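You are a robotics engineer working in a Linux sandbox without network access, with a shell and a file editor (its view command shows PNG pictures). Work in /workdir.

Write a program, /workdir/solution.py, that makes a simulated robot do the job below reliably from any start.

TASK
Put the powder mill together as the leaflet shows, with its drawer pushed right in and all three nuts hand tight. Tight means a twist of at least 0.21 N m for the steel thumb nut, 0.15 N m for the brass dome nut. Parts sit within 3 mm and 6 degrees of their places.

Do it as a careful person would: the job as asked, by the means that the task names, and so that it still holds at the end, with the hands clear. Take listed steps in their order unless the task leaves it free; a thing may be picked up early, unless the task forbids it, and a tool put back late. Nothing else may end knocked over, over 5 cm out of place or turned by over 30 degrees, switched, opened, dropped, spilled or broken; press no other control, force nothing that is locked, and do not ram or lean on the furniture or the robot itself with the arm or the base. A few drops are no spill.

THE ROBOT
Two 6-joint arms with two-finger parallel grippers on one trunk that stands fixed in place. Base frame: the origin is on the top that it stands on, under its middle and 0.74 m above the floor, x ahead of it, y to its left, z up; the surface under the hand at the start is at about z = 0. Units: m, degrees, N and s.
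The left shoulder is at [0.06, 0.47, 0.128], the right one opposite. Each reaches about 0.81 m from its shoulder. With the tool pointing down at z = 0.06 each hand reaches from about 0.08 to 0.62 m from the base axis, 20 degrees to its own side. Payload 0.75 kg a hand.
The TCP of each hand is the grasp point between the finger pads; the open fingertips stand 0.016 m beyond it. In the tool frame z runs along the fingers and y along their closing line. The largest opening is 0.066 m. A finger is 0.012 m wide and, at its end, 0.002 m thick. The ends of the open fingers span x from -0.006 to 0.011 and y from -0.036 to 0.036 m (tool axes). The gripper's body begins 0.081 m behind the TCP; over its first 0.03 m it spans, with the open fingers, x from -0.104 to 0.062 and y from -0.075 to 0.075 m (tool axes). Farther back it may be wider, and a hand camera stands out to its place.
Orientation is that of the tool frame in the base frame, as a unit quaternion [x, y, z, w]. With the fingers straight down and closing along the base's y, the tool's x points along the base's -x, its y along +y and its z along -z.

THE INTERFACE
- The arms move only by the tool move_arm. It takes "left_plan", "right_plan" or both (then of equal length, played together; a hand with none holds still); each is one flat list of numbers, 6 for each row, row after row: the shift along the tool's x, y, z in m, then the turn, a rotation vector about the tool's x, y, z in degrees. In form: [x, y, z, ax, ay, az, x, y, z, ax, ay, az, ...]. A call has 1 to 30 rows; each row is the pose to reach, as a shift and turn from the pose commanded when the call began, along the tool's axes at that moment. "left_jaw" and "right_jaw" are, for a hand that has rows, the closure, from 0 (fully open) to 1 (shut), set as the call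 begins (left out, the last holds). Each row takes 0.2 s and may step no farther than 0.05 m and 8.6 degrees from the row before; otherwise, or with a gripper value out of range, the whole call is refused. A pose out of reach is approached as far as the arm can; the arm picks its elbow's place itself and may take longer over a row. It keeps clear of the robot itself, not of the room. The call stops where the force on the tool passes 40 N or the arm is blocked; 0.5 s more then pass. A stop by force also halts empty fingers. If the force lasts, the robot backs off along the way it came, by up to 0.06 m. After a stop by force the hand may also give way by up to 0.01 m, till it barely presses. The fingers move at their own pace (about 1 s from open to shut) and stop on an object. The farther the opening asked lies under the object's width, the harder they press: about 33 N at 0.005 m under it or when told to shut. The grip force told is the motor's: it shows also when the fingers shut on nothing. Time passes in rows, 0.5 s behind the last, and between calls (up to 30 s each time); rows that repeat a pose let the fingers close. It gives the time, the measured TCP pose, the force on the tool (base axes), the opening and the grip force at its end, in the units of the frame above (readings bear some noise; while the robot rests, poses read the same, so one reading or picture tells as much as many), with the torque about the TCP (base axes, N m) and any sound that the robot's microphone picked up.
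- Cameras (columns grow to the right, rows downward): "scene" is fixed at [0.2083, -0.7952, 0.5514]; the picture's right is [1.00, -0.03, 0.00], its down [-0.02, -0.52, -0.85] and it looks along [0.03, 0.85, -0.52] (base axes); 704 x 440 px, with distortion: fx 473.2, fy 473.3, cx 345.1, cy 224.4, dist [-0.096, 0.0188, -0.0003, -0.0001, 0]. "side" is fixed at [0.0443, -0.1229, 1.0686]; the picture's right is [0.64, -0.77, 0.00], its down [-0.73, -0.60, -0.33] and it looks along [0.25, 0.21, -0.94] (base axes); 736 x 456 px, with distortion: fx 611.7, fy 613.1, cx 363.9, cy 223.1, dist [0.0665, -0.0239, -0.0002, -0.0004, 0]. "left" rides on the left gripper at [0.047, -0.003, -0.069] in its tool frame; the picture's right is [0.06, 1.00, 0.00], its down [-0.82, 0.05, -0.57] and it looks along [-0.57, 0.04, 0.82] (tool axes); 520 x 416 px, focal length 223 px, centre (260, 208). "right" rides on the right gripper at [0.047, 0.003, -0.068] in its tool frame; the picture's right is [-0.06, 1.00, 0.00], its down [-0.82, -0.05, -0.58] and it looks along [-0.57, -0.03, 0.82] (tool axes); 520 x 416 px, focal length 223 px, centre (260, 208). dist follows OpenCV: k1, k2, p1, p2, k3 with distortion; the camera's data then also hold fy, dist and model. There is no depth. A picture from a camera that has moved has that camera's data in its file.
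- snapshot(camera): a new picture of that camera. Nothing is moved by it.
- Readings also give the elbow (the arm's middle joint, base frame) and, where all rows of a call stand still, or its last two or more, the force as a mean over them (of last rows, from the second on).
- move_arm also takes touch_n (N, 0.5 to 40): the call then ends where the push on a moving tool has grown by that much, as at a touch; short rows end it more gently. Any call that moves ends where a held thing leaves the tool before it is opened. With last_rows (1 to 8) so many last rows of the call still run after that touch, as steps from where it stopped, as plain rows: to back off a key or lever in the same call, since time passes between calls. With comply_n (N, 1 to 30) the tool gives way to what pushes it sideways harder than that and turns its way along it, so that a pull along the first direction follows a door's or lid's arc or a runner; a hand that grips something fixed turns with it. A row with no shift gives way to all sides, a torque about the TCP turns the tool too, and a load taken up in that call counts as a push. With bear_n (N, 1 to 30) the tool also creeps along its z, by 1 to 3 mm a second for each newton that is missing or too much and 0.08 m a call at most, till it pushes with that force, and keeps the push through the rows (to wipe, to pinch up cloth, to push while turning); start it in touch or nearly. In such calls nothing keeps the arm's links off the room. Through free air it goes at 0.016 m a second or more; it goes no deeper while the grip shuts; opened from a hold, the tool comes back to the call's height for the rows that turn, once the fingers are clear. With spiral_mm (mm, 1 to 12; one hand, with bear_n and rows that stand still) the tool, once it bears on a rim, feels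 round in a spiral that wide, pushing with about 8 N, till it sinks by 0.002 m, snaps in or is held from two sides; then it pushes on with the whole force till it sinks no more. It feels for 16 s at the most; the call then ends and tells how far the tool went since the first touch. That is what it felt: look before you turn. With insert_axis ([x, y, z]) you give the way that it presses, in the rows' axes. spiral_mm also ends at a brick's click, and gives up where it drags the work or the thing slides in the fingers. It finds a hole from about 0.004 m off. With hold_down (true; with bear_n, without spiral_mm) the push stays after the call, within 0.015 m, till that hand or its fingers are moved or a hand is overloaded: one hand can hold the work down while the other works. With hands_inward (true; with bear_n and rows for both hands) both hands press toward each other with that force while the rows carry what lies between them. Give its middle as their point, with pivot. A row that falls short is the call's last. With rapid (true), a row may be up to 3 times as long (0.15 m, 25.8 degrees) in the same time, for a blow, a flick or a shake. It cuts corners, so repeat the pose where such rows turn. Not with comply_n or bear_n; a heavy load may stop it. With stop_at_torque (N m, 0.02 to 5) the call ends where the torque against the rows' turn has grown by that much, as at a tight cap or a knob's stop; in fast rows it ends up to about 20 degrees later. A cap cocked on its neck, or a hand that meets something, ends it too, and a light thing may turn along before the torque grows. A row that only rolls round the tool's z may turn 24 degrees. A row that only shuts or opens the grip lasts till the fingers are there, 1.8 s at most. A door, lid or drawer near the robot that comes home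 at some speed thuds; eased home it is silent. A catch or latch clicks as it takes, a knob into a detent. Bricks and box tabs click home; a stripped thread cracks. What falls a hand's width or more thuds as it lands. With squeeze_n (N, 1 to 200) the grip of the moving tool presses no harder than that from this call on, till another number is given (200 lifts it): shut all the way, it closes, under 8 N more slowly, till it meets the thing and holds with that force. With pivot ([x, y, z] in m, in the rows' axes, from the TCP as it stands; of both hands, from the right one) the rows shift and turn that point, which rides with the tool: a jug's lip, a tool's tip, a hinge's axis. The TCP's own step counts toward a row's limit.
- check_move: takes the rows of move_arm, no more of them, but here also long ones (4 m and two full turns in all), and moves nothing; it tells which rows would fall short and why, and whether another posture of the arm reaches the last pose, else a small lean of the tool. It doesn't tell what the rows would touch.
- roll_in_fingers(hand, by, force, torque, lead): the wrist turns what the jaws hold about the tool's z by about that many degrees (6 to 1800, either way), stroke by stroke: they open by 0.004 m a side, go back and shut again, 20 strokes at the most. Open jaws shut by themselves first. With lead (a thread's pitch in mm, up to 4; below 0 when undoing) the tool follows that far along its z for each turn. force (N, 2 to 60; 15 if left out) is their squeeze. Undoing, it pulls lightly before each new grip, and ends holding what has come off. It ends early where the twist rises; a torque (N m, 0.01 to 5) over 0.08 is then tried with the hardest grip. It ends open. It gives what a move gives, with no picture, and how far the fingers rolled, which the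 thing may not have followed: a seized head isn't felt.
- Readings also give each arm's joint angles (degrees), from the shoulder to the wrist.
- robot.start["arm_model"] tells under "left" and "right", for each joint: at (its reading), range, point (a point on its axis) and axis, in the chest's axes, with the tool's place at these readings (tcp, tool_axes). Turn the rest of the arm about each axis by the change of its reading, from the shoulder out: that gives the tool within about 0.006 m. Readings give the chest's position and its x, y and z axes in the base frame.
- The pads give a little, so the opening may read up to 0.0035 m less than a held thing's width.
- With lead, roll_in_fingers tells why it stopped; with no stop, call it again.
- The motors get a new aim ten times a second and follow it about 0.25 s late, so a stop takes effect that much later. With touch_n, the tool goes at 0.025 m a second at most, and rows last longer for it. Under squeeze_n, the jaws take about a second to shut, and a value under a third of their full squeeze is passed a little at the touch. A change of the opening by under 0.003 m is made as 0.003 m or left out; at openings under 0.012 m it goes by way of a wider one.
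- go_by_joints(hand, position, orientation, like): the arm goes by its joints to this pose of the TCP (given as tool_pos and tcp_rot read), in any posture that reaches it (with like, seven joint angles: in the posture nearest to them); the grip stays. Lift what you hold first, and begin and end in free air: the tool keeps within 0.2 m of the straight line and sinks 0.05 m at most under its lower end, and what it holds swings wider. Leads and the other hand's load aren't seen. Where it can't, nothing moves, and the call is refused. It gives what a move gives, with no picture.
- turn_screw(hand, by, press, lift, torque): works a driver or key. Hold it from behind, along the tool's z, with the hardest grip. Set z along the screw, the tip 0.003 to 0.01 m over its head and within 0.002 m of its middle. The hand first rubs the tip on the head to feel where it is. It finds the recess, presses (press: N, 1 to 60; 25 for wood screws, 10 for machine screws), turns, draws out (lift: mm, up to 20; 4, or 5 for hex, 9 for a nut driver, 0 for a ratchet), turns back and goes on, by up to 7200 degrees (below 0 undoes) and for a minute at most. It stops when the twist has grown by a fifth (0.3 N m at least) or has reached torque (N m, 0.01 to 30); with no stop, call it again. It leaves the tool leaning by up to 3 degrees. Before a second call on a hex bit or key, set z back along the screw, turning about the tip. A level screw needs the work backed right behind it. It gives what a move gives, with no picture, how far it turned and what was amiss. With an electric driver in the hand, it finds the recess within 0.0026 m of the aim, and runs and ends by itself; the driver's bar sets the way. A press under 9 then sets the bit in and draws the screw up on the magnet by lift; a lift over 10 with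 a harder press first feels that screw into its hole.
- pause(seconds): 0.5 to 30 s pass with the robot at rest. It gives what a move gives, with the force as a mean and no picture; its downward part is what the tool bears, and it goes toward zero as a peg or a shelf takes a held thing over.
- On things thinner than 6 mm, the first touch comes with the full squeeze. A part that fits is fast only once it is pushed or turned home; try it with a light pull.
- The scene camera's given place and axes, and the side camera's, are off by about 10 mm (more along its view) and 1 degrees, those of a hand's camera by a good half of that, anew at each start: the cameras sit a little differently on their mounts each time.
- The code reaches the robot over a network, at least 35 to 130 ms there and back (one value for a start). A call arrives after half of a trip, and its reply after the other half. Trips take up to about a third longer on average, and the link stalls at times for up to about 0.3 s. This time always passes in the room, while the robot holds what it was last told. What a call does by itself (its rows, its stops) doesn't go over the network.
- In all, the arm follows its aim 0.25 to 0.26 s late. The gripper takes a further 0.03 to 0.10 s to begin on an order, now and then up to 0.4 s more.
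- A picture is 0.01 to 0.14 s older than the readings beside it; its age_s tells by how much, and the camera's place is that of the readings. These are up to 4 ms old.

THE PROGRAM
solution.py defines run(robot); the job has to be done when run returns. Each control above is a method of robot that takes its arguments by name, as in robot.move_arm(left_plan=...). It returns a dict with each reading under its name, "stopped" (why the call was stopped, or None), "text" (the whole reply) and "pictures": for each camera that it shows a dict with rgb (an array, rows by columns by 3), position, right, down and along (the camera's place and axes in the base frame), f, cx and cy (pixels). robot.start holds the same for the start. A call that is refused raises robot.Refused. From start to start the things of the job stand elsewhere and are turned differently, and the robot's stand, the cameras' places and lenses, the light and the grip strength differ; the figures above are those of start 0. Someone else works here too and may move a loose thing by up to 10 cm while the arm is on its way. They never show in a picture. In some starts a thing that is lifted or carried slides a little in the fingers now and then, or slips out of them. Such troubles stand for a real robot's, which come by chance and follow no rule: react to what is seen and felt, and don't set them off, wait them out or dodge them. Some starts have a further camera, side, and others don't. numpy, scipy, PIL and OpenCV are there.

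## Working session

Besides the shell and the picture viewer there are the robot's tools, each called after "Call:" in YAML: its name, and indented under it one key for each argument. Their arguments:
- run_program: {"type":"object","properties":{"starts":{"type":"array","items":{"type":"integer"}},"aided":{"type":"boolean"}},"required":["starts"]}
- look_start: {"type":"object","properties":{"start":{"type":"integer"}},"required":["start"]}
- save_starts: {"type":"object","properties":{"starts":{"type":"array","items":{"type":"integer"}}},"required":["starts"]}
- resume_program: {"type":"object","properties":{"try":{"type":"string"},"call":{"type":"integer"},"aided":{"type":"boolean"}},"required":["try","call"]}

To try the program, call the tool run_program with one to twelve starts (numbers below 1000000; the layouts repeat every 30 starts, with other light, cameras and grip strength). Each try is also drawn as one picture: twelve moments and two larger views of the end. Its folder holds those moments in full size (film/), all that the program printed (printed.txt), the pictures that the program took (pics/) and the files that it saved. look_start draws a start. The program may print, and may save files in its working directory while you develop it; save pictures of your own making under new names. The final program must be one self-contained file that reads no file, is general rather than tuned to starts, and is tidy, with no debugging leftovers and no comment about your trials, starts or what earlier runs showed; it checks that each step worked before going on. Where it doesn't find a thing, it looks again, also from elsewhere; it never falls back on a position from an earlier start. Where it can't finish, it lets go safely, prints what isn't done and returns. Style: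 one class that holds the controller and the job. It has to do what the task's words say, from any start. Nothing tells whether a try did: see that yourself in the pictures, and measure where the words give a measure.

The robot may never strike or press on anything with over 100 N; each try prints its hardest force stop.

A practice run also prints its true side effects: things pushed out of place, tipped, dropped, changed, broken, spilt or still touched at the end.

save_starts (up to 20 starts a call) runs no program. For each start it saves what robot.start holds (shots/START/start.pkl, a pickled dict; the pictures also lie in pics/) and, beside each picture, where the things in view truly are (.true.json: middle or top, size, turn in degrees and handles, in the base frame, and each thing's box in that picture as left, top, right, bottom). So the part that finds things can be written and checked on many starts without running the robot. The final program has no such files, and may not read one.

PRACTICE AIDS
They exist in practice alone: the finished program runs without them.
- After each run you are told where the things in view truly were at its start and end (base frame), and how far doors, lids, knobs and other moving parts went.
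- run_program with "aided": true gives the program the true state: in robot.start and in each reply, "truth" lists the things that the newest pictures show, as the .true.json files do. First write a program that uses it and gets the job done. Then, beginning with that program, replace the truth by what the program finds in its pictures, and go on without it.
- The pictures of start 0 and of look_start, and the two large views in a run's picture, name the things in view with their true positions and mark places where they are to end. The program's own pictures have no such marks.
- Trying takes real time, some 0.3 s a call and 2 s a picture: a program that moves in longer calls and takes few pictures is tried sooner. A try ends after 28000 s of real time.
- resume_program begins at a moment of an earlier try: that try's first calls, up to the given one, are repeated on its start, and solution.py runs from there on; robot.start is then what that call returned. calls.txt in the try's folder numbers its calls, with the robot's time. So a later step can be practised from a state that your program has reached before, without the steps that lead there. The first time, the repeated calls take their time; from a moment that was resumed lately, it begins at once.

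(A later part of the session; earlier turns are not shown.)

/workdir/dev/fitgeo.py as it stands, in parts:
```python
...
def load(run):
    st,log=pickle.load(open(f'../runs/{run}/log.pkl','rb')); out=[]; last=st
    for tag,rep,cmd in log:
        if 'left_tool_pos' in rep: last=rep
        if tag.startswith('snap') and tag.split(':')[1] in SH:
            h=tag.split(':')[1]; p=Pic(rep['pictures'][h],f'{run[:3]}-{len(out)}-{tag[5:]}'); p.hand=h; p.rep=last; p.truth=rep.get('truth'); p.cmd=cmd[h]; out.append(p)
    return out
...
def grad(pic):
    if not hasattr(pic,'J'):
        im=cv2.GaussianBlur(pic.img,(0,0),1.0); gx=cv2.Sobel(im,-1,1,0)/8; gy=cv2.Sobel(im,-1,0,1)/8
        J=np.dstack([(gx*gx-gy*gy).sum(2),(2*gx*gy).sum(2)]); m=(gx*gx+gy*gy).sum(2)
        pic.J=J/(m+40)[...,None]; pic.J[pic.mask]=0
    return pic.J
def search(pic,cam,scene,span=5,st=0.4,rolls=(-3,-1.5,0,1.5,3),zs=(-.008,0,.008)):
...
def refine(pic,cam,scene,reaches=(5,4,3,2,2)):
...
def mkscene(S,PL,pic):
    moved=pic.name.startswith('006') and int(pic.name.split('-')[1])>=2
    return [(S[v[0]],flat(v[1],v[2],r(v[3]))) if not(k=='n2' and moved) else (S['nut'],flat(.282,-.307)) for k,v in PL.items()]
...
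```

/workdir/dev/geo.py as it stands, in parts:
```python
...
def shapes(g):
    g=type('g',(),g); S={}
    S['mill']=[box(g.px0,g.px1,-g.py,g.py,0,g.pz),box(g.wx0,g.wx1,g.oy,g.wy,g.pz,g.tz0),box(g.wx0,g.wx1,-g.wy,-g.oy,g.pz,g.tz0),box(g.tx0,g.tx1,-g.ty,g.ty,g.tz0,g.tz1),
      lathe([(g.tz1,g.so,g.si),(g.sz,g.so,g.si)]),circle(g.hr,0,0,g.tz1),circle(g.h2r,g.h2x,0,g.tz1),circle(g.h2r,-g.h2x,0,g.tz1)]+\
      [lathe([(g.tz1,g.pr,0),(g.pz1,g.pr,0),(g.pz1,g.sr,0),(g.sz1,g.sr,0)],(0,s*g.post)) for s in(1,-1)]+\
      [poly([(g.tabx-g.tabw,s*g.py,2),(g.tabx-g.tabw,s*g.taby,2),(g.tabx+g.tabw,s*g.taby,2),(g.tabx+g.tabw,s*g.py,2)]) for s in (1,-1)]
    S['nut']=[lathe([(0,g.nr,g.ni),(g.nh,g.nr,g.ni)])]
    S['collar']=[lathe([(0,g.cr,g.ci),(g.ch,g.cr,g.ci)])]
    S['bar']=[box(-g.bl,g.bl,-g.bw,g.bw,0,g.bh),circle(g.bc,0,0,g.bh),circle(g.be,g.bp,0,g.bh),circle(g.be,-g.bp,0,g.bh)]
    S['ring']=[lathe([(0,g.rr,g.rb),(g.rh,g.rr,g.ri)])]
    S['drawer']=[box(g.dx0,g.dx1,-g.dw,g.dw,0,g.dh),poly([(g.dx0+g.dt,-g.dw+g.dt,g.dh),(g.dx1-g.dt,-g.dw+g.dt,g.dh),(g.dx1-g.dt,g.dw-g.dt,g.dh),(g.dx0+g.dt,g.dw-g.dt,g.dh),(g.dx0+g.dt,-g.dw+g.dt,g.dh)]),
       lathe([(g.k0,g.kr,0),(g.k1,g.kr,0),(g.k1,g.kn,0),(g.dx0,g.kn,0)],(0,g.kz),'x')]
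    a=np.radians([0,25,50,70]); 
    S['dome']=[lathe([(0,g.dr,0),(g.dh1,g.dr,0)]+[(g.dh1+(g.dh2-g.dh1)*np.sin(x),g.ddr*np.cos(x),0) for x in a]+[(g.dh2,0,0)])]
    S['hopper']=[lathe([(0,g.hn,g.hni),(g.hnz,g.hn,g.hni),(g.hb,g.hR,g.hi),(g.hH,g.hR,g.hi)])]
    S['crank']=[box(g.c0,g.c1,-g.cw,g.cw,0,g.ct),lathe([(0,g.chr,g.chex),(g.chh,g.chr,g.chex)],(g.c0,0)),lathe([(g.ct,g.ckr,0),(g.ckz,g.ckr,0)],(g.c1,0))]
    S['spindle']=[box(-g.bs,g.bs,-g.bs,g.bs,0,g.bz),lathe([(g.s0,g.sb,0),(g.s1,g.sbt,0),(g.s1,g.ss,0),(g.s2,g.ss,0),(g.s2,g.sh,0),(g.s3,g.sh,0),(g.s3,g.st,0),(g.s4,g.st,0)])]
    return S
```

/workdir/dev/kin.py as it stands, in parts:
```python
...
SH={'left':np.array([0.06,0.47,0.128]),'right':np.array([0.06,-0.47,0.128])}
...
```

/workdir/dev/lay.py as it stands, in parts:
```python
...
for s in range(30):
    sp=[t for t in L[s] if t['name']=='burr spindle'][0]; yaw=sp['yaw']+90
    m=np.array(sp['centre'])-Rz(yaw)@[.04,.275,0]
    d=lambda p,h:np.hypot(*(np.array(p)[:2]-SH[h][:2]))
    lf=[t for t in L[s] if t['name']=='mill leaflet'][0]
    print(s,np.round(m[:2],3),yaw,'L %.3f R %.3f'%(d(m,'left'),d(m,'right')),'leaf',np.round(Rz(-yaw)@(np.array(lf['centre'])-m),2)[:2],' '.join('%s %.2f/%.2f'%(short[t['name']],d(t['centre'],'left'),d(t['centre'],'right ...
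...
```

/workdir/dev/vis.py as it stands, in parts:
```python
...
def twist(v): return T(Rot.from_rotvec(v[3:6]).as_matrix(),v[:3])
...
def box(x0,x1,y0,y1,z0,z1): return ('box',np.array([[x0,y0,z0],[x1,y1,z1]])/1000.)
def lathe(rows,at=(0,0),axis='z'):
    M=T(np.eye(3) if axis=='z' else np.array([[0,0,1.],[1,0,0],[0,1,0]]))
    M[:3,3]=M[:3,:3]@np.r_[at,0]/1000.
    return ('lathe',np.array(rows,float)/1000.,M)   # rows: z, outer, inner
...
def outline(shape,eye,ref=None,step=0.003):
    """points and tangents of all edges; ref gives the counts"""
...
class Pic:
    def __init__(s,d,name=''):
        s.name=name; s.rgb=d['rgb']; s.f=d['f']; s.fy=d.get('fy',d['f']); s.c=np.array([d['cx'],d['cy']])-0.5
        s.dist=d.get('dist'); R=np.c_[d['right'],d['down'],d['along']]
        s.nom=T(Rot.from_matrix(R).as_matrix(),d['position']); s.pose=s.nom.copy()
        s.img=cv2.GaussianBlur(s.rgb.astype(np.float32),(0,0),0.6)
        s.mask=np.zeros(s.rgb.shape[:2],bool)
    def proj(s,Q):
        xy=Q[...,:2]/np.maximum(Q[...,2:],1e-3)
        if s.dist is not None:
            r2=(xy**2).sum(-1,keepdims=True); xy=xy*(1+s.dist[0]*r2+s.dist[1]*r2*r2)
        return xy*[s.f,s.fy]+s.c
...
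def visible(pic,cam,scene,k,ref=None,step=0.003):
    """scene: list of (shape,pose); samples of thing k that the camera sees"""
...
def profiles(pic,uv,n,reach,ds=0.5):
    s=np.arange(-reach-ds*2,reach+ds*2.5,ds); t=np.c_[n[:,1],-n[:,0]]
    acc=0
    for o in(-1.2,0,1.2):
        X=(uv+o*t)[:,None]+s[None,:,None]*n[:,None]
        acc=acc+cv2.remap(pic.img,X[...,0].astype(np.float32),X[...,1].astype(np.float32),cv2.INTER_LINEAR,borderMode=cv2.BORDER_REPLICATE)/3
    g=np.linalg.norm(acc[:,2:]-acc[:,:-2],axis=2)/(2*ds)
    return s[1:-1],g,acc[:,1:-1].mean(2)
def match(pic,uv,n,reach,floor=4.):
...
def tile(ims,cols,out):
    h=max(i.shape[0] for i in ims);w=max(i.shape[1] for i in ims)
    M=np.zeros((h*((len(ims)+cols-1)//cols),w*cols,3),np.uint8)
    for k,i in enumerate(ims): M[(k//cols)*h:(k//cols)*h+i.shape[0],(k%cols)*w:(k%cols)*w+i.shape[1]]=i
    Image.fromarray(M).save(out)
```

View /workdir/tmp/a.png

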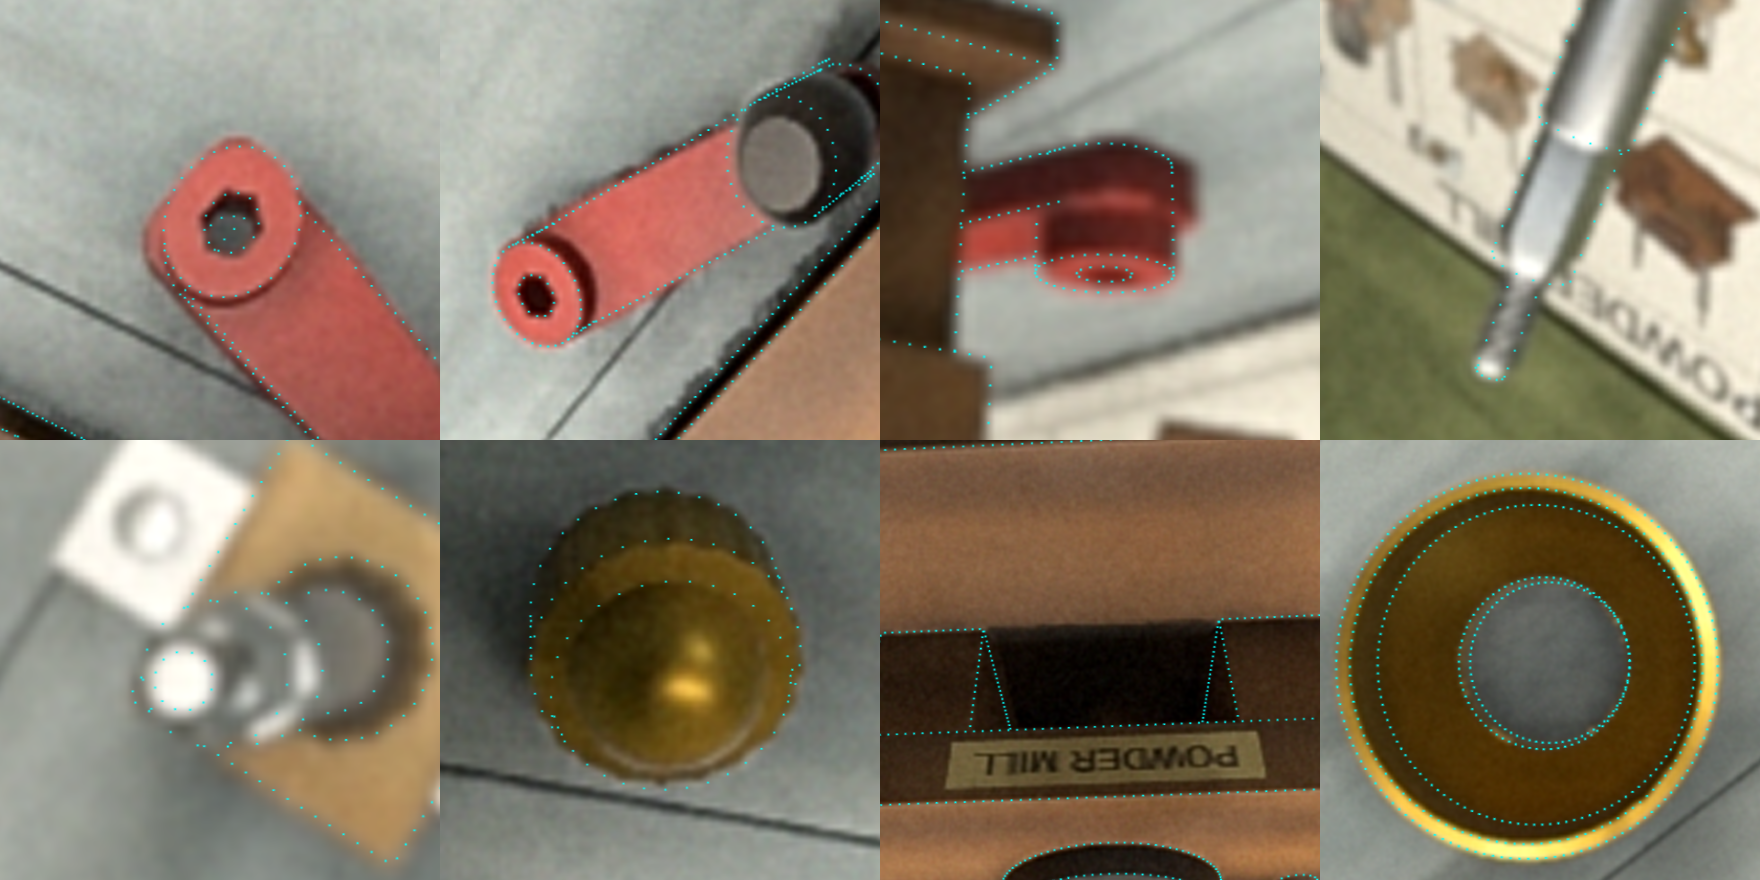

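Call:
run_program:
  starts: [2]

```text
start 2: the program ran to its end; ended at 36 s after 35 calls; force stops 0; side effects: none; picture: runs/007_start2/film.png
truly, at the start (base frame, m): powder drawer middle [0.134, -0.027, 0.017], turned -61.0 degrees; ring burr middle [0.322, 0.042, 0.011], turned -147.0 degrees; burr spindle middle [0.346, 0.176, 0.078], turned -86.0 degrees; brass hopper middle [0.44, 0.283, 0.027], turned -1.0 degrees; green bridge bar middle [0.207, -0.223, 0.006], turned -48.0 degrees; cream spacer collar middle [0.15, -0.13, 0.009], turned -96.0 degrees; red crank middle [0.415, -0.107, 0.022], turned -105.0 degrees; steel thumb nut middle [0.287, -0.193, 0.007], turned 0.0 degrees; steel thumb nut middle [0.323, -0.239, 0.007], turned 173.0 degrees; brass dome nut middle [0.4, -0.298, 0.011], turned 16.0 degrees; mould leaflet middle [0.511, 0.625, 0.133], turned -86.0 degrees; pale mould half middle [0.273, 0.432, 0.023], turned 9.0 degrees; red spring clip middle [0.318, 0.345, 0.016], turned -91.0 degrees; red spring clip middle [0.224, 0.338, 0.016], turned -79.0 degrees; mill leaflet middle [0.603, -0.105, 0.133], turned -87.0 degrees; dark mould half middle [0.245, 0.781, 0.023], turned 0.0 degrees
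truly, at the end (base frame, m): powder drawer middle [0.134, -0.027, 0.017], turned -61.0 degrees; ring burr middle [0.322, 0.042, 0.011], turned -147.0 degrees; burr spindle middle [0.346, 0.176, 0.078], turned -86.0 degrees; brass hopper middle [0.44, 0.283, 0.027], turned -1.0 degrees; green bridge bar middle [0.207, -0.223, 0.006], turned -48.0 degrees; cream spacer collar middle [0.15, -0.13, 0.009], turned -96.0 degrees; red crank middle [0.415, -0.107, 0.022], turned -105.0 degrees; steel thumb nut middle [0.287, -0.193, 0.007], turned 0.0 degrees; steel thumb nut middle [0.323, -0.239, 0.007], turned 173.0 degrees; brass dome nut middle [0.4, -0.298, 0.011], turned 16.0 degrees; mould leaflet middle [0.511, 0.625, 0.133], turned -86.0 degrees; pale mould half middle [0.273, 0.432, 0.023], turned 9.0 degrees; red spring clip middle [0.318, 0.345, 0.016], turned -91.0 degrees; red spring clip middle [0.224, 0.338, 0.016], turned -79.0 degrees; mill leaflet middle [0.603, -0.105, 0.133], turned -87.0 degrees; dark mould half middle [0.245, 0.781, 0.023], turned 0.0 degrees
8 0.8] q [ 1.16  0.37  0.5  -0.15  0.52  1.28] tau [-0.39 -1.97 -1.99 -0.27 -0.63 -0.01] t 8.2
1.2 cmd [1.2 1.2 1.2 1.2 1.2 1.2] q [1.16 1.04 0.64 0.69 1.22 1.31] tau [ 0.19 -1.14 -0.65 -0.04 -0.17 -0.07] t 9.0
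2.0 cmd [2. 2. 2. 2. 2. 2.] q [1.96 1.68 1.76 1.47 1.67 2.07] tau [-0.38 -1.21 -1.1  -0.31 -0.46 -0.01] t 9.9
3.0 cmd [3. 3. 3. 3. 3. 3.] q [3.07 2.7  2.46 2.09 2.82 3.08] tau [-0.32 -2.1  -2.01 -0.25 -0.63 -0.03] t 10.6
2.6 cmd [2.6 2.6 2.6 2.6 2.6 2.6] q [2.87 2.78 2.47 2.19 2.92 3.04] tau [ 0.41 -0.48  0.34  0.08  0.85  0.02] t 11.4
2.2 cmd [2.2 2.2 2.2 2.2 2.2 2.2] q [2.66 2.78 2.39 1.71 2.47 2.8 ] tau [0.29 0.71 1.13 0.22 0.77 0.01] t 12.2
1.8 cmd [1.8 1.8 1.8 1.8 1.8 1.8] q [2.23 2.84 2.08 1.37 2.23 2.52] tau [0.06 2.22 2.86 0.11 1.23 0.04] t 13.0
1.4 cmd [1.4 1.4 1.4 1.4 1.4 1.4] q [1.73 2.79 1.42 1.16 1.99 2.08] tau [0.43 2.88 3.28 0.31 1.22 0.02] t 14.0
1.0 cmd [1. 1. 1. 1. 1. 1.] q [1.29 2.58 1.33 0.73 0.94 1.37] tau [ 0.32  1.96 -0.28  0.27 -1.15  0.01] t 15.0
0.5 cmd [0.5 0.5 0.5 0.5 0.5 0.5] q [0.86 2.36 0.65 0.09 0.99 0.83] tau [0.1  2.95 2.08 0.12 0.25 0.04] t 15.8
0 cmd [ 0. -0.  0. -0. -0. -0.] q [ 0.26  1.87  0.17 -0.24  0.43  0.38] tau [0.35 2.78 1.88 0.28 0.22 0.02] t 16.5
-1 cmd [-1. -1. -1. -1. -1. -1.] q [-0.63  0.85 -0.9  -1.24 -0.35 -0.55] tau [0.53 3.05 2.41 0.37 0.56 0.02] t 17.3
-0.5 cmd [-0.5 -0.5 -0.5 -0.5 -0.5 -0.5] q [-0.5   0.93 -1.07 -1.34 -0.21 -0.43] tau [-0.42 -0.33 -2.75 -0.33 -1.9  -0.07] t 18.1
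0 cmd [ 0. -0.  0. -0. -0. -0.] q [ 0.05  0.97 -0.6  -0.71 -0.    0.05] tau [-0.29 -0.71 -3.38 -0.22 -2.54 -0.05] t 18.9
0.5 cmd [0.5 0.5 0.5 0.5 0.5 0.5] q [ 0.61  0.88 -0.15 -0.27  0.46  0.57] tau [-0.47 -1.5  -3.09 -0.35 -1.92 -0.01] t 19.7
1 cmd [1. 1. 1. 1. 1. 1.] q [1.07 0.9  0.53 0.25 0.92 1.1 ] tau [-0.58 -2.11 -2.73 -0.39 -1.1  -0.02] t 20.5
1.2 cmd [1.2 1.2 1.2 1.2 1.2 1.2] q [1.22 0.89 0.77 0.63 1.14 1.11] tau [-0.32 -1.6  -0.77 -0.3  -0.01 -0.03] t 21.3
1.4 cmd [1.4 1.4 1.4 1.4 1.4 1.4] q [1.5  1.07 0.82 0.66 1.42 1.24] tau [ 0.23 -1.81 -1.53  0.05 -0.48 -0.01] t 22.1
1.6 cmd [1.6 1.6 1.6 1.6 1.6 1.6] q [1.83 1.31 1.07 0.71 1.44 1.57] tau [-0.59 -2.11 -2.21 -0.37 -0.71 -0.03] t 22.9
pause cmd [1.6 1.6 1.6 1.6 1.6 1.6] q [1.85 1.3  1.1  0.71 1.41 1.58] tau [-0.26 -1.81 -2.31 -0.16 -0.96  0.01] t 28.4
hold cmd [1.6 1.6 1.6 1.6 1.6 1.6] q [1.85 1.3  1.1  0.71 1.41 1.58] tau [-0.48 -1.93 -1.98 -0.35 -0.63 -0.04] t 30.2
1 0.0 21.2 31.8
0.75 0.016 0.1 32.9
0.5 0.0329 0.1 33.9
0.25 0.049 0.1 35.0
0 0.0661 0.0 36.2
```

```bash
cd /workdir/dev; head -5 ../runs/007_start2/printed.txt; sed -i "s/lf=\[t for t in L\[s\] if t\['name'\]=='mill leaflet'\]\[0\]/lf=([t for t in L[s] if t['name']=='mill leaflet']+[sp])[0]/; s/sp=\[t for t in L\[s\] if t\['name'\]=='burr spindle'\]\[0\]; yaw/sp=([t for t in L[s] if t['name']=='burr spindle']+[dict(yaw=-90,centre=[0,0,0])])[0]; yaw/" lay.py; python3 lay.py | tail -16 | cut -c1-220
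```

```text
go cmd [ 0. -0.  0. -0. -0.  0.] q [ 0.13 -0.36  0.47 -0.55  0.31  0.48] tau [-0.25  1.13  4.69  0.05  3.36  0.07] t 2.3
pause cmd [ 0. -0.  0. -0. -0.  0.] q [ 0.25 -0.36  0.49 -0.61  0.19  0.51] tau [-0.37  1.24  4.24 -0.04  2.86  0.05] t 5.9
0.2 cmd [0.2 0.2 0.2 0.2 0.2 0.2] q [ 0.31  0.01  0.3  -0.44  0.32  0.57] tau [ 0.06  1.35  4.25 -0.1   2.38 -0.03] t 6.6
0.4 cmd [0.4 0.4 0.4 0.4 0.4 0.4] q [ 0.55  0.09  0.36 -0.08  0.38  0.83] tau [-0.42  0.22  2.09 -0.33  1.21 -0.06] t 7.4
0.8 cmd [0.8 0.8 0.8 0.8 0.8 0.8] q [ 1.16  0.37  0.5  -0.15  0.52  1.28] tau [-0.39 -1.97 -1.99 -0.27 -0.63 -0.01] t 8.2
14 [ 0.316 -0.1  ] 1.0 L 0.624 R 0.450 leaf [0.04 0.28] drw 0.46/0.50 ring 0.36/0.62 spin 0.41/0.71 hop 0.51/0.56 bar 0.61/0.35 col 0.91/0.23 crk 0.96/0.33 nut 0.71/0.24 nut 0.83/0.33 dome 0.87/0.42
15 [ 0.336 -0.179] 13.0 L 0.705 R 0.401 leaf [0.04 0.27] drw 0.60/0.36 ring 0.58/0.58 spin 0.45/0.62 hop 0.41/0.56 bar 0.94/0.20 col 1.10/0.43 crk 0.70/0.49 nut 0.84/0.31 nut 0.95/0.41 dome 1.08/0.36
16 [0.341 0.013] 8.0 L 0.536 R 0.559 leaf [ 0.27 -0.  ] drw 0.35/0.66 ring 0.42/0.89 spin 0.33/0.81 hop 0.34/0.60 bar 0.67/0.28 col 0.70/0.57 crk 0.55/0.42 nut 0.60/0.45 nut 0.75/0.46 dome 0.83/0.48
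17 [ 0.344 -0.068] 4.0 L 0.609 R 0.492 leaf [0.28 0.  ] drw 0.44/0.53 ring 0.68/0.54 spin 0.40/0.74 hop 0.48/0.66 bar 0.73/0.31 col 0.83/0.46 crk 0.56/0.41 nut 0.68/0.40 nut 0.77/0.38 dome 0.83/0.34
18 [ 0.33  -0.061] 1.0 L 0.595 R 0.490 leaf [0.29 0.01] drw 0.41/0.59 ring 0.32/0.73 spin 0.40/0.75 hop 0.62/0.59 bar 0.68/0.26 col 0.77/0.30 crk 0.49/0.47 nut 0.58/0.41 nut 0.68/0.31 dome 0.88/0.45
19 [0.307 0.03 ] -4.0 L 0.504 R 0.558 leaf [ 0.28 -0.  ] drw 0.35/0.67 ring 0.44/0.87 spin 0.35/0.83 hop 0.52/0.66 bar 0.54/0.41 col 0.73/0.49 crk 0.69/0.26 nut 0.65/0.46 nut 0.63/0.37 dome 0.80/0.21
20 [ 0.348 -0.255] 12.0 L 0.780 R 0.359 leaf [0.04 0.27] drw 0.60/0.39 ring 0.52/0.44 spin 0.52/0.56 hop 0.64/0.53 bar 0.90/0.22 col 0.77/0.23 crk 0.84/0.43 nut 0.94/0.35 nut 1.00/0.45 dome 1.07/0.51
21 [ 0.346 -0.015] -2.0 L 0.564 R 0.537 leaf [0.28 0.  ] drw 0.39/0.61 ring 0.52/0.86 spin 0.40/0.80 hop 0.64/0.59 bar 0.87/0.33 col 0.49/0.45 crk 0.74/0.23 nut 0.69/0.50 nut 0.66/0.40 dome 0.78/0.48
22 [ 0.308 -0.009] 2.0 L 0.539 R 0.523 leaf [0.21 0.05] drw 0.36/0.67 ring 0.45/0.50 spin 0.34/0.79 hop 0.18/0.82 bar 0.57/0.37 col 0.86/0.45 crk 0.85/0.17 nut 0.61/0.39 nut 0.77/0.39 dome 0.92/0.53
23 [ 0.303 -0.046] -3.0 L 0.570 R 0.489 leaf [0.28 0.  ] drw 0.47/0.49 ring 0.28/0.66 spin 0.38/0.76 hop 0.46/0.67 bar 0.58/0.56 col 0.59/0.36 crk 0.85/0.40 nut 0.75/0.32 nut 0.85/0.23 dome 0.92/0.20
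24 [ 0.33  -0.163] 10.0 L 0.688 R 0.409 leaf [0.04 0.28] drw 0.53/0.47 ring 0.53/0.42 spin 0.44/0.64 hop 0.47/0.76 bar 0.99/0.28 col 0.66/0.31 crk 0.92/0.40 nut 0.75/0.48 nut 0.88/0.33 dome 1.05/0.33
25 [ 0.318 -0.039] -1.0 L 0.571 R 0.502 leaf [0.29 0.01] drw 0.44/0.55 ring 0.28/0.86 spin 0.38/0.77 hop 0.60/0.60 bar 0.81/0.41 col 0.95/0.32 crk 0.59/0.36 nut 0.65/0.36 nut 0.69/0.51 dome 0.86/0.23
26 [ 0.345 -0.166] 9.0 L 0.697 R 0.416 leaf [0.04 0.28] drw 0.59/0.37 ring 0.54/0.67 spin 0.46/0.65 hop 0.54/0.49 bar 0.79/0.20 col 0.91/0.33 crk 0.74/0.53 nut 0.76/0.29 nut 0.85/0.25 dome 1.07/0.43
27 [0.344 0.013] 0.0 L 0.538 R 0.560 leaf [0.28 0.03] drw 0.33/0.66 ring 0.54/0.45 spin 0.37/0.82 hop 0.54/0.67 bar 0.85/0.35 col 0.79/0.23 crk 0.69/0.47 nut 0.47/0.53 nut 0.68/0.30 dome 0.79/0.50
28 [ 0.297 -0.009] -10.0 L 0.534 R 0.518 leaf [ 0.22 -0.03] drw 0.34/0.65 ring 0.25/0.77 spin 0.39/0.79 hop 0.43/0.69 bar 0.69/0.25 col 0.85/0.20 crk 0.68/0.41 nut 0.49/0.46 nut 0.69/0.34 dome 0.85/0.13
29 [ 0.334 -0.171] 12.0 L 0.697 R 0.405 leaf [ 0.25 -0.01] drw 0.57/0.38 ring 0.75/0.26 spin 0.45/0.63 hop 0.53/0.56 bar 0.93/0.22 col 0.74/0.46 crk 1.06/0.40 nut 0.85/0.39 nut 0.84/0.29 dome 0.94/0.43
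```

View /workdir/tmp/a.png

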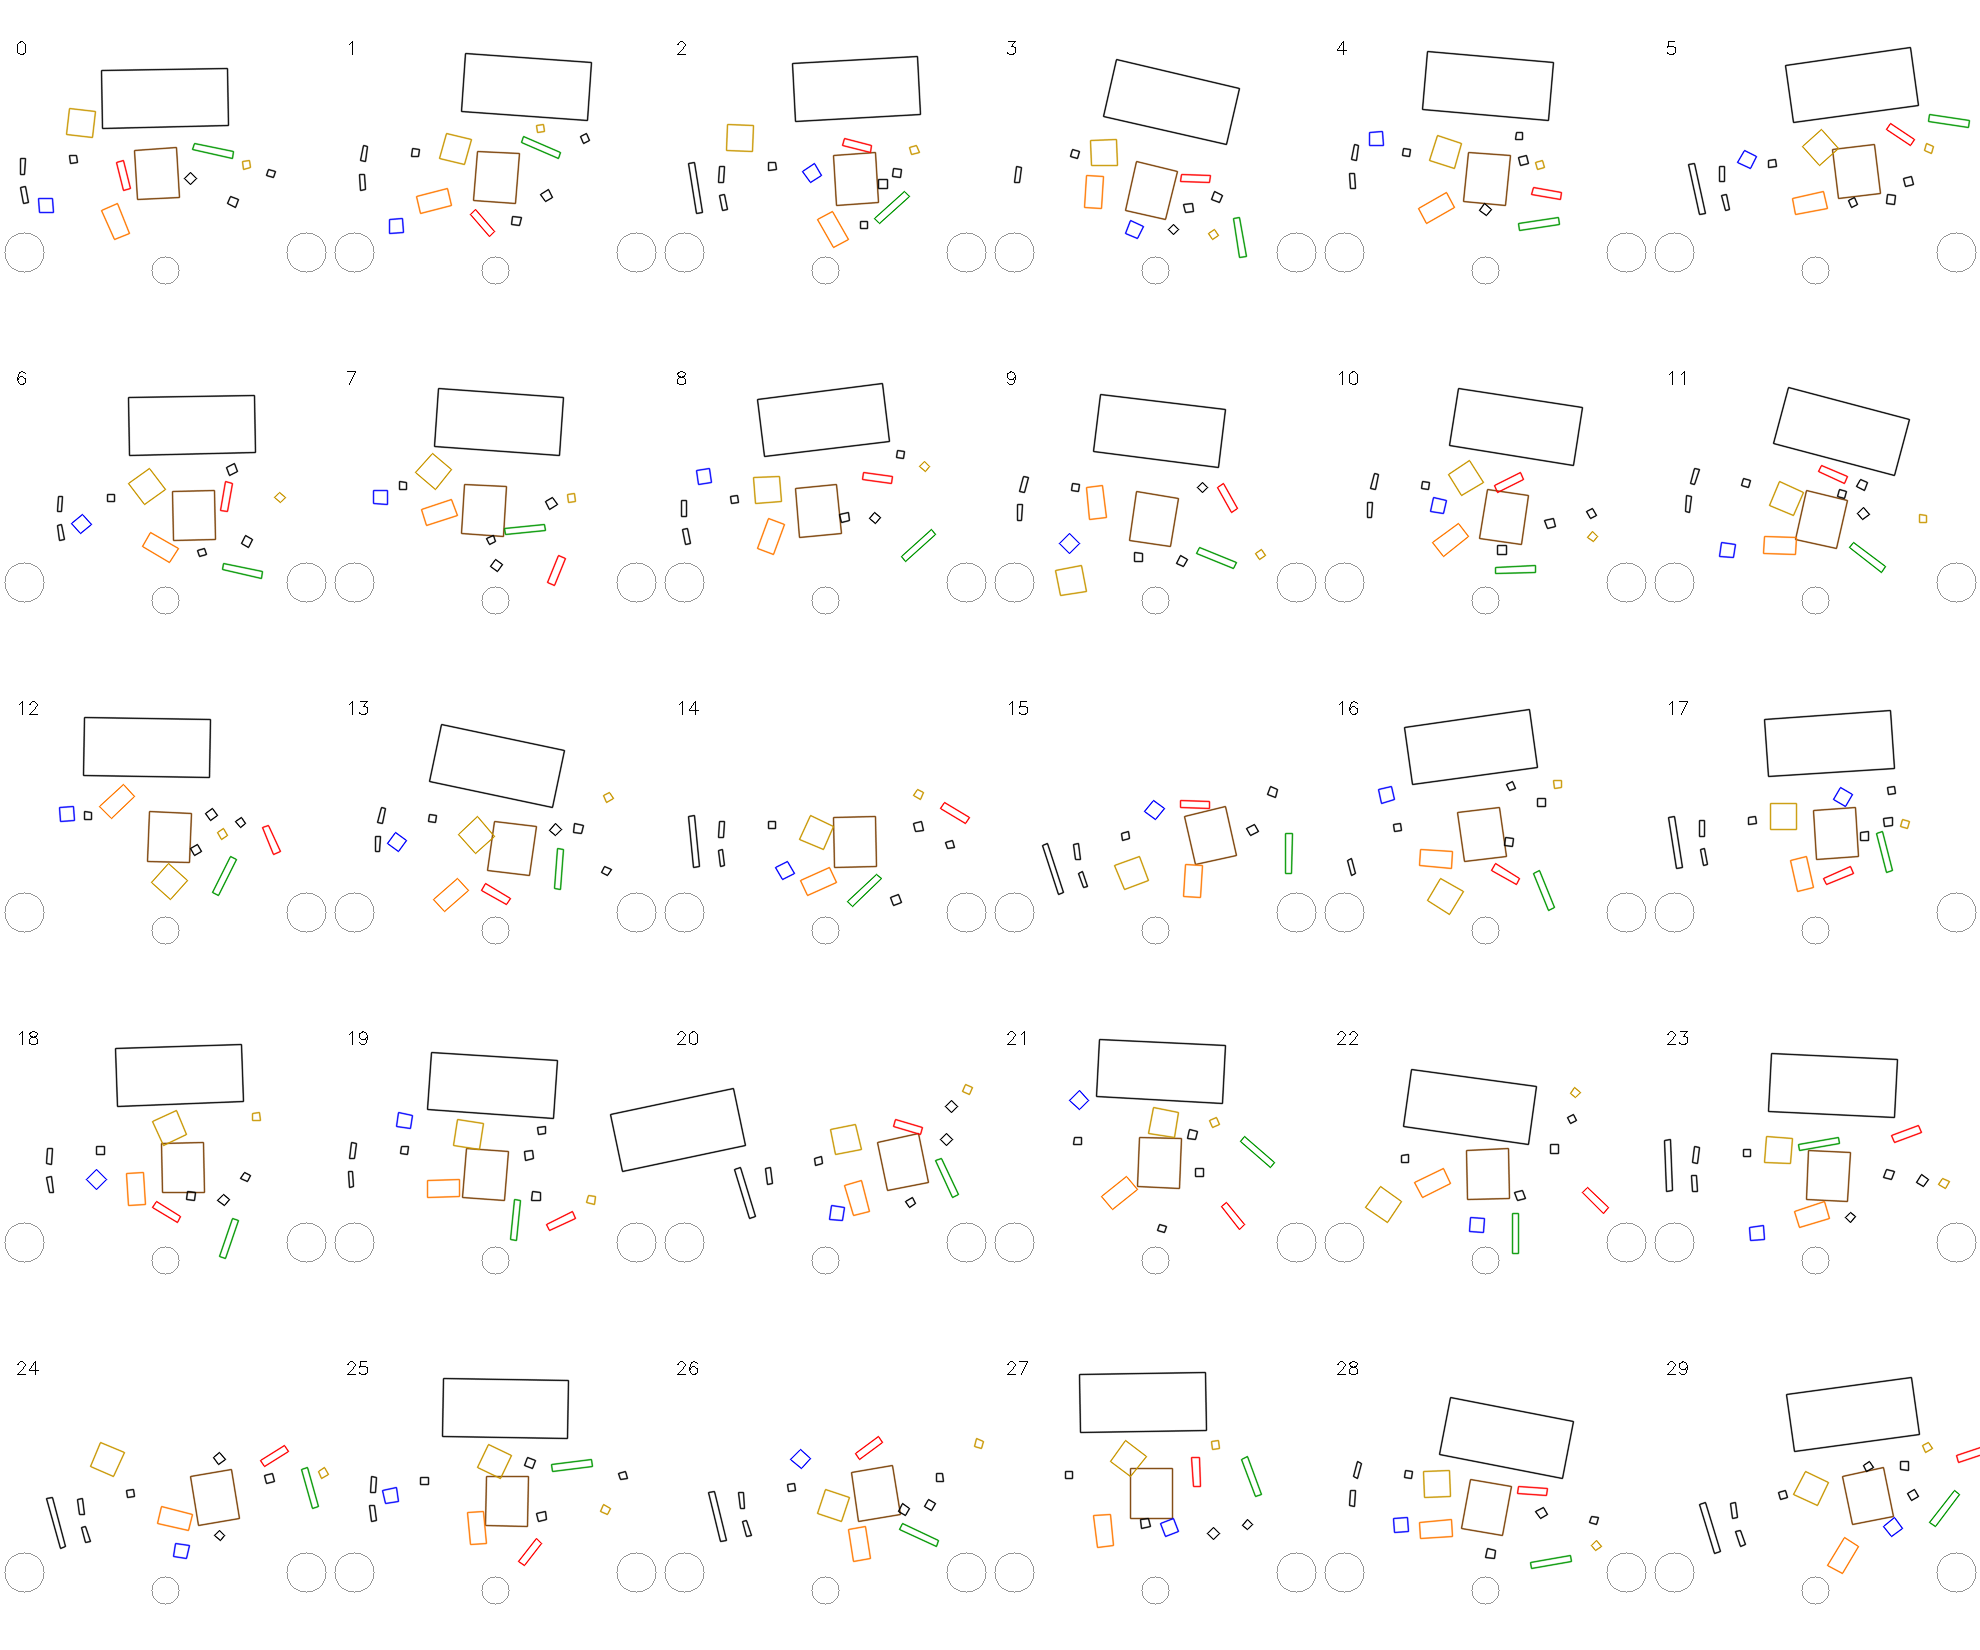

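```bash
cd /workdir/dev; python3 -c "
from vis import *
import glob
f=sorted(glob.glob('../runs/007_start2/pics/*right.png'))[1:]
g=lambda p:(255*(np.array(Image.open(p))/255.)**0.5).astype(np.uint8)
ims=[cv2.resize(g(p),None,fx=1.5,fy=1.5) for p in (f[0],f[2],f[4])]
s=cv2.resize(g('../shots/3/pics/000_scene.png')[40:200,300:500],(780,624),interpolation=cv2.INTER_CUBIC)
tile(ims+[s],2,'../tmp/a.png')
"
```

```text
(no output)
```

View /workdir/tmp/a.png

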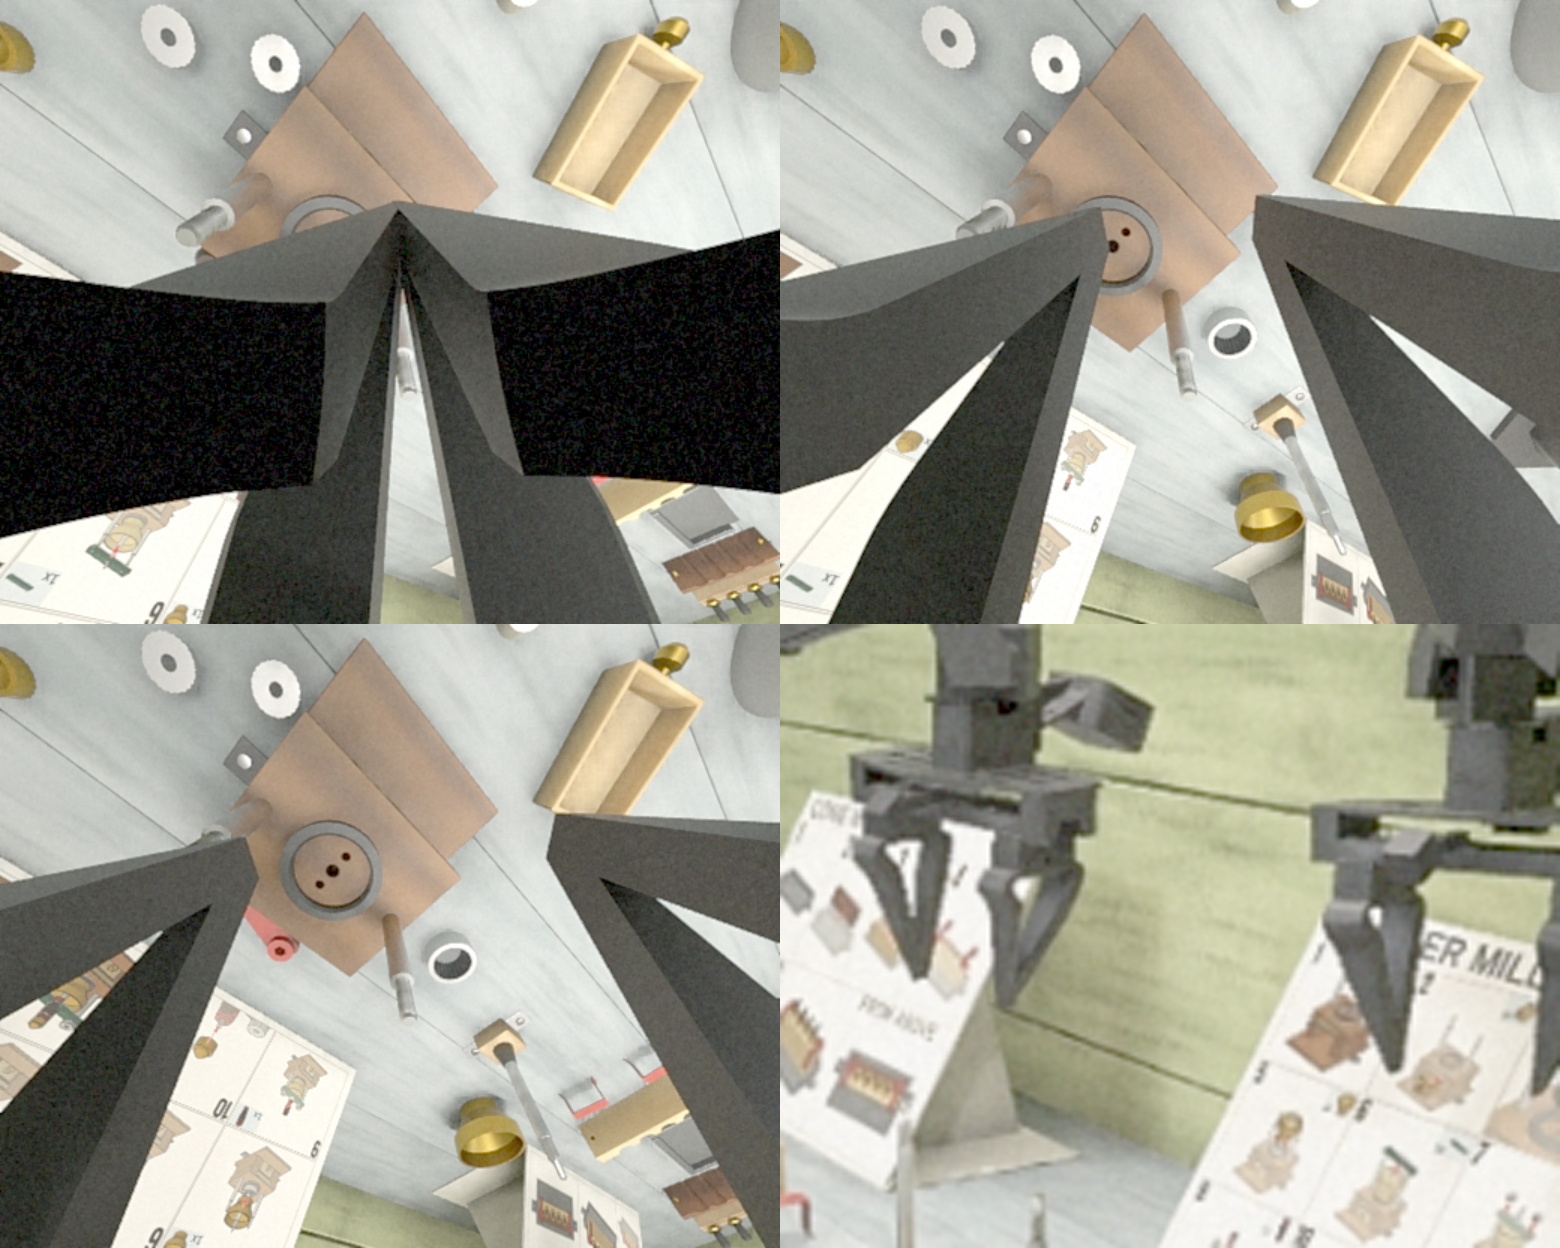

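```bash
cd /workdir/dev; cat > lens.py <<'EOF'
from fitgeo import *
G,PL=pickle.load(open('../tmp/G.pkl','rb')); pics=pickle.load(open('../tmp/pics2.pkl','rb')); S=shapes(G)
np.set_printoptions(linewidth=200,suppress=True,precision=3)
for gam in (1.0,1.5,2.2):
  for h in SH:
    H=np.zeros((4,4)); b=np.zeros(4); E=[]
    for p in pics:
        if p.hand!=h or not p.name.startswith('005') : continue
        p.img=cv2.GaussianBlur(((p.rgb/140.)**gam*140/gam).astype(np.float32),(0,0),0.6)
        sc=mkscene(S,PL,p); cam,e,n=refine(p,p.pose,sc,(4,3,2,2)); E.append(e); Js=[];O=[];W=[]
        for k,(sh,M) in enumerate(sc):
            i,uv,nn,_=visible(p,cam,sc,k)
            if len(i)<3: continue
            off,w=match(p,uv,nn,2); P=app(M,outline(sh,app(inv(M),cam[:3,3]))[0][i])
            J=[((p.proj(app(inv(cam@twist(d)),P))-uv)*nn).sum(1)/1e-5 for d in np.eye(6)*1e-5]
            xy=(uv-p.c)/p.f; J+=[(xy*nn).sum(1),(xy*nn).sum(1)*(xy**2).sum(1)*p.f,nn[:,0],nn[:,1]]
            Js.append(np.array(J).T);O.append(off);W.append(w/(1+(off/.5)**2))
        J=np.vstack(Js);O=np.concatenate(O);W=np.concatenate(W); A=J.T@(J*W[:,None]); g=J.T@(W*O)
        K=A[6:,:6]@np.linalg.inv(A[:6,:6]); H+=A[6:,6:]-K@A[:6,6:]; b+=g[6:]-K@g[:6]
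    print(gam,h,'df,k1,dcx,dcy',np.linalg.solve(H,b),'sd',np.sqrt(np.diag(np.linalg.inv(H)))*.4,np.array(E))
EOF
python3 lens.py
```

```text
1.0 left df,k1,dcx,dcy [-0.048  0.    -0.54   0.131] sd [0.13  0.    0.081 0.117] [0.283 0.319 0.304 0.274]
1.0 right df,k1,dcx,dcy [ 0.238 -0.001  0.009  0.28 ] sd [0.069 0.    0.04  0.055] [0.371 0.519 0.229 0.192 0.2   0.252 0.22  0.19  0.21  0.267 0.203 0.251]
1.5 left df,k1,dcx,dcy [ 0.128  0.    -0.597  0.171] sd [0.129 0.    0.08  0.117] [0.256 0.266 0.267 0.239]
1.5 right df,k1,dcx,dcy [ 0.368 -0.001  0.013  0.315] sd [0.07  0.    0.04  0.055] [0.315 0.508 0.206 0.187 0.201 0.221 0.194 0.185 0.219 0.25  0.188 0.221]
2.2 left df,k1,dcx,dcy [ 0.333  0.    -0.639  0.192] sd [0.132 0.    0.082 0.119] [0.233 0.222 0.262 0.235]
2.2 right df,k1,dcx,dcy [ 0.396 -0.001  0.033  0.322] sd [0.073 0.    0.041 0.057] [0.331 0.496 0.209 0.198 0.211 0.209 0.194 0.193 0.235 0.255 0.186 0.222]
```

```bash
cd /workdir/dev; python3 - <<'EOF'
import re
s=open('vis.py').read()
s=s.replace("s.img=cv2.GaussianBlur(s.rgb.astype(np.float32),(0,0),0.6)","s.img=cv2.GaussianBlur(s.rgb.astype(np.float32)**2,(0,0),0.6)")
s=s.replace("""    g=np.linalg.norm(acc[:,2:]-acc[:,:-2],axis=2)/(2*ds)
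""","""    from scipy.ndimage import gaussian_filter1d
    lev=np.sqrt(gaussian_filter1d(acc.mean(2),8,axis=1,mode='nearest'))[:,1:-1]
    g=np.linalg.norm(acc[:,2:]-acc[:,:-2],axis=2)/(2*ds)/(2*lev+20)
""")
open('vis.py','w').write(s)
s=open('fitgeo.py').read()
s=s.replace("im=cv2.GaussianBlur(pic.img,(0,0),1.0)","im=cv2.GaussianBlur(np.sqrt(pic.img),(0,0),1.0)")
open('fitgeo.py','w').write(s)
s=open('geo.py').read()
s=s.replace("S['crank']=[box(g.c0,g.c1,-g.cw,g.cw,0,g.ct),lathe([(0,g.chr,g.chex),(g.chh,g.chr,g.chex)],(g.c0,0)),lathe([(g.ct,g.ckr,0),(g.ckz,g.ckr,0)],(g.c1,0))]",
"S['crank']=[box(g.ce0,g.ce1,-g.cw,g.cw,0,g.ct),lathe([(g.ct,g.chr,g.chex),(g.chh,g.chr,g.chex)],(g.c0,0)),lathe([(g.ct,g.ckb,0),(g.ckm,g.ckr,0),(g.ckn,g.ckr,0),(g.ckz,g.ckt,0)],(g.c1,0))]")
s=s.replace("c0=-36,","ce0=-48,ce1=48,ckb=7,ckm=20,ckn=38,ckt=6.5,c0=-36,")
open('geo.py','w').write(s)
EOF
cat > fix2.py <<'EOF'
from fitgeo import *
G,PL=pickle.load(open('../tmp/G.pkl','rb')); pics=pickle.load(open('../tmp/pics2.pkl','rb'))
from geo import G as G0
G={**G0,**G}; G.update(c0=-36.5,c1=37.5,cw=12,ct=8,chh=18,chr=11,chex=5,dh1=12,ddr=9.5,st=3,hni=23.6)
S=shapes(G)
for p in pics:
    p.img=cv2.GaussianBlur(p.rgb.astype(np.float32)**2,(0,0),0.6)
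    sc=mkscene(S,PL,p); cam,s=search(p,p.pose,sc,span=1.2,st=.4,rolls=(-1,0,1),zs=(-.008,-.004,0,.004,.008)); p.pose,e,n=refine(p,cam,sc,(8,6,5,4,3,3,2)); del p.J
pickle.dump((G,PL),open('../tmp/G.pkl','wb')); pickle.dump(pics,open('../tmp/pics2.pkl','wb'))
EOF
python3 fix2.py; python3 fitgeo2.py 1 | tail -4; python3 kerr.py | grep -A2 -E '^(left|right) [03]'
```

```text
11 0.24692276120185852
{'px0': -105.1, 'px1': 59.7, 'py': 69.9, 'pz': 7.4, 'wx0': -51.9, 'wx1': 51.7, 'wy': 60.5, 'oy': 32.2, 'tz0': 43.1, 'tz1': 61.6, 'tx0': -54.0, 'tx1': 54.9, 'ty': 63.9, 'so': 30.9, 'si': 23.5, 'sz': 69.6, 'hr': 4.1, 'h2r': 2.7, 'h2x': 12.5, 'post': 52.1, 'pr': 6.1, 'pz1': 132.5, 'sr': 3.9, 'sz1': 156.3, 'tabx': -0.3, 'tabw': 12.3, 'taby': 92.3, 'nr': 14.0, 'nh': 14.0, 'ni': 3.9, 'cr': 12.0, 'ch': 18.0, 'ci': 6.1, 'bl': 67.0, 'bw': 11.0, 'bh': 12.0, 'bc': 6.5, 'be': 4.5, 'bp': 52.1, 'rr': 23.0, 'rh': 22.0, 'ri': 17.6, 'rb': 13.3, 'dx0': -44.0, 'dx1': 43.2, 'dw': 28.0, 'dh': 33.0, 'dt': 3.4, 'df': 3.0, 'kz': 18.6, 'kr': 8.8, 'k0': -60.7, 'k1': -54.4, 'kn': 3.5, 'dr': 12.5, 'dh1': 11.7, 'ddr': 11.8, 'dh2': 22.0, 'hR': 43.0, 'hH': 54.0, 'hb': 36.0, 'hn': 26.6, 'hnz': 14.2, 'hi': 39.8, 'hni': 23.8, 'hniz': 16.0, 'ce0': -48.3, 'ce1': 47.7, 'ckb': 6.1, 'ckm': 24.2, 'ckn': 36.0, 'ckt': 7.0, 'c0': -36.7, 'c1': 38.4, 'cw': 10.8, 'ct': 8.6, 'chr': 10.8, 'chh': 17.6, 'ckr': 10.9, 'ckz': 44.0, 'chex': 4.5, 'bs': 19.9, 'bz': 19.6, 's0': 21.0, 'sb': 11.7, 's1': 42.8, 'sbt': 7.1, 'ss': 5.9, 's2': 118.0, 'sh': 4.9, 's3': 135.4, 'st': 1.6, 's4': 149.0}
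{'mill': [0.3279, -0.1008, 4.4], 'n1': [0.2869, -0.1931, 0.0], 'n2': [0.3232, -0.2392, 0.0], 'collar': [0.1501, -0.1298, 0.0], 'bar': [0.2068, -0.2236, -48.3873], 'ring': [0.3217, 0.0418, 0.0], 'drawer': [0.1421, -0.0226, 28.9227], 'dome': [0.3998, -0.2984, 0.0], 'hopper': [0.44, 0.2837, 0.0], 'crank': [0.4151, -0.1064, -104.8992], 'spindle': [0.3465, 0.1766, 4.4264]}
[0.2, 0.24, 0.21, 0.19, 0.2, 0.22, 0.2, 0.17, 0.21, 0.24, 0.18, 0.23, 0.25, 0.27, 0.27, 0.25, 0.36, 0.7, 0.3, 0.65, 0.25, 0.13, 0.32, 0.26, 0.65, 0.26, 0.28, 0.23, 0.27, 0.16, 0.29, 0.17, 0.31, 0.37, 0.33, 0.25, 0.3, 0.27, 0.4, 0.26]
left 0 12 rms [0.31 0.43 0.31 0.07 0.08 0.08] 
  off [-0.42 -0.22  0.46  1.33 -0.66  1.02] cam [ 2.01 -2.79  5.45  0.21  0.22  0.06] 
  comp [0. 0. 0. 0. 0. 0.] back [0. 0. 0. 0. 0. 0.] base [0. 0. 0. 0. 0. 0.]
--
left 3 12 rms [0.22 0.28 0.17 0.07 0.07 0.08] 
  off [-0.29 -0.01  0.2   1.35 -0.69  0.99] cam [ 1.94 -3.35  6.07  0.2   0.2   0.05] 
  comp [-0.   -0.02 -0.01 -0.01  0.04 -0.75] back [-0.04 -0.01  0.    0.01 -0.04 -0.02] base [ 0.2   1.55 -0.19  0.13  0.05  0.18]
right 0 18 rms [1.04 0.78 0.77 0.17 0.31 0.19] 
  off [-1.97 -0.31 -0.03  4.56  0.74  0.24] cam [-1.71  5.93 18.43 -0.29  0.03  0.07] 
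  comp [0. 0. 0. 0. 0. 0.] back [0. 0. 0. 0. 0. 0.] base [0. 0. 0. 0. 0. 0.]
--
right 3 18 rms [0.42 0.19 0.19 0.05 0.17 0.08] 
  off [-1.27 -0.09 -0.09  3.44  0.79  1.07] cam [-1.25  6.01 18.71 -0.26  0.02  0.09] 
  comp [-0.    0.01 -0.08 -0.08  0.06 -0.05] back [-0.01 -0.02 -0.03  0.52 -0.05  0.01] base [ 0.49 -2.46  2.74  0.33  0.4   0.06]
```

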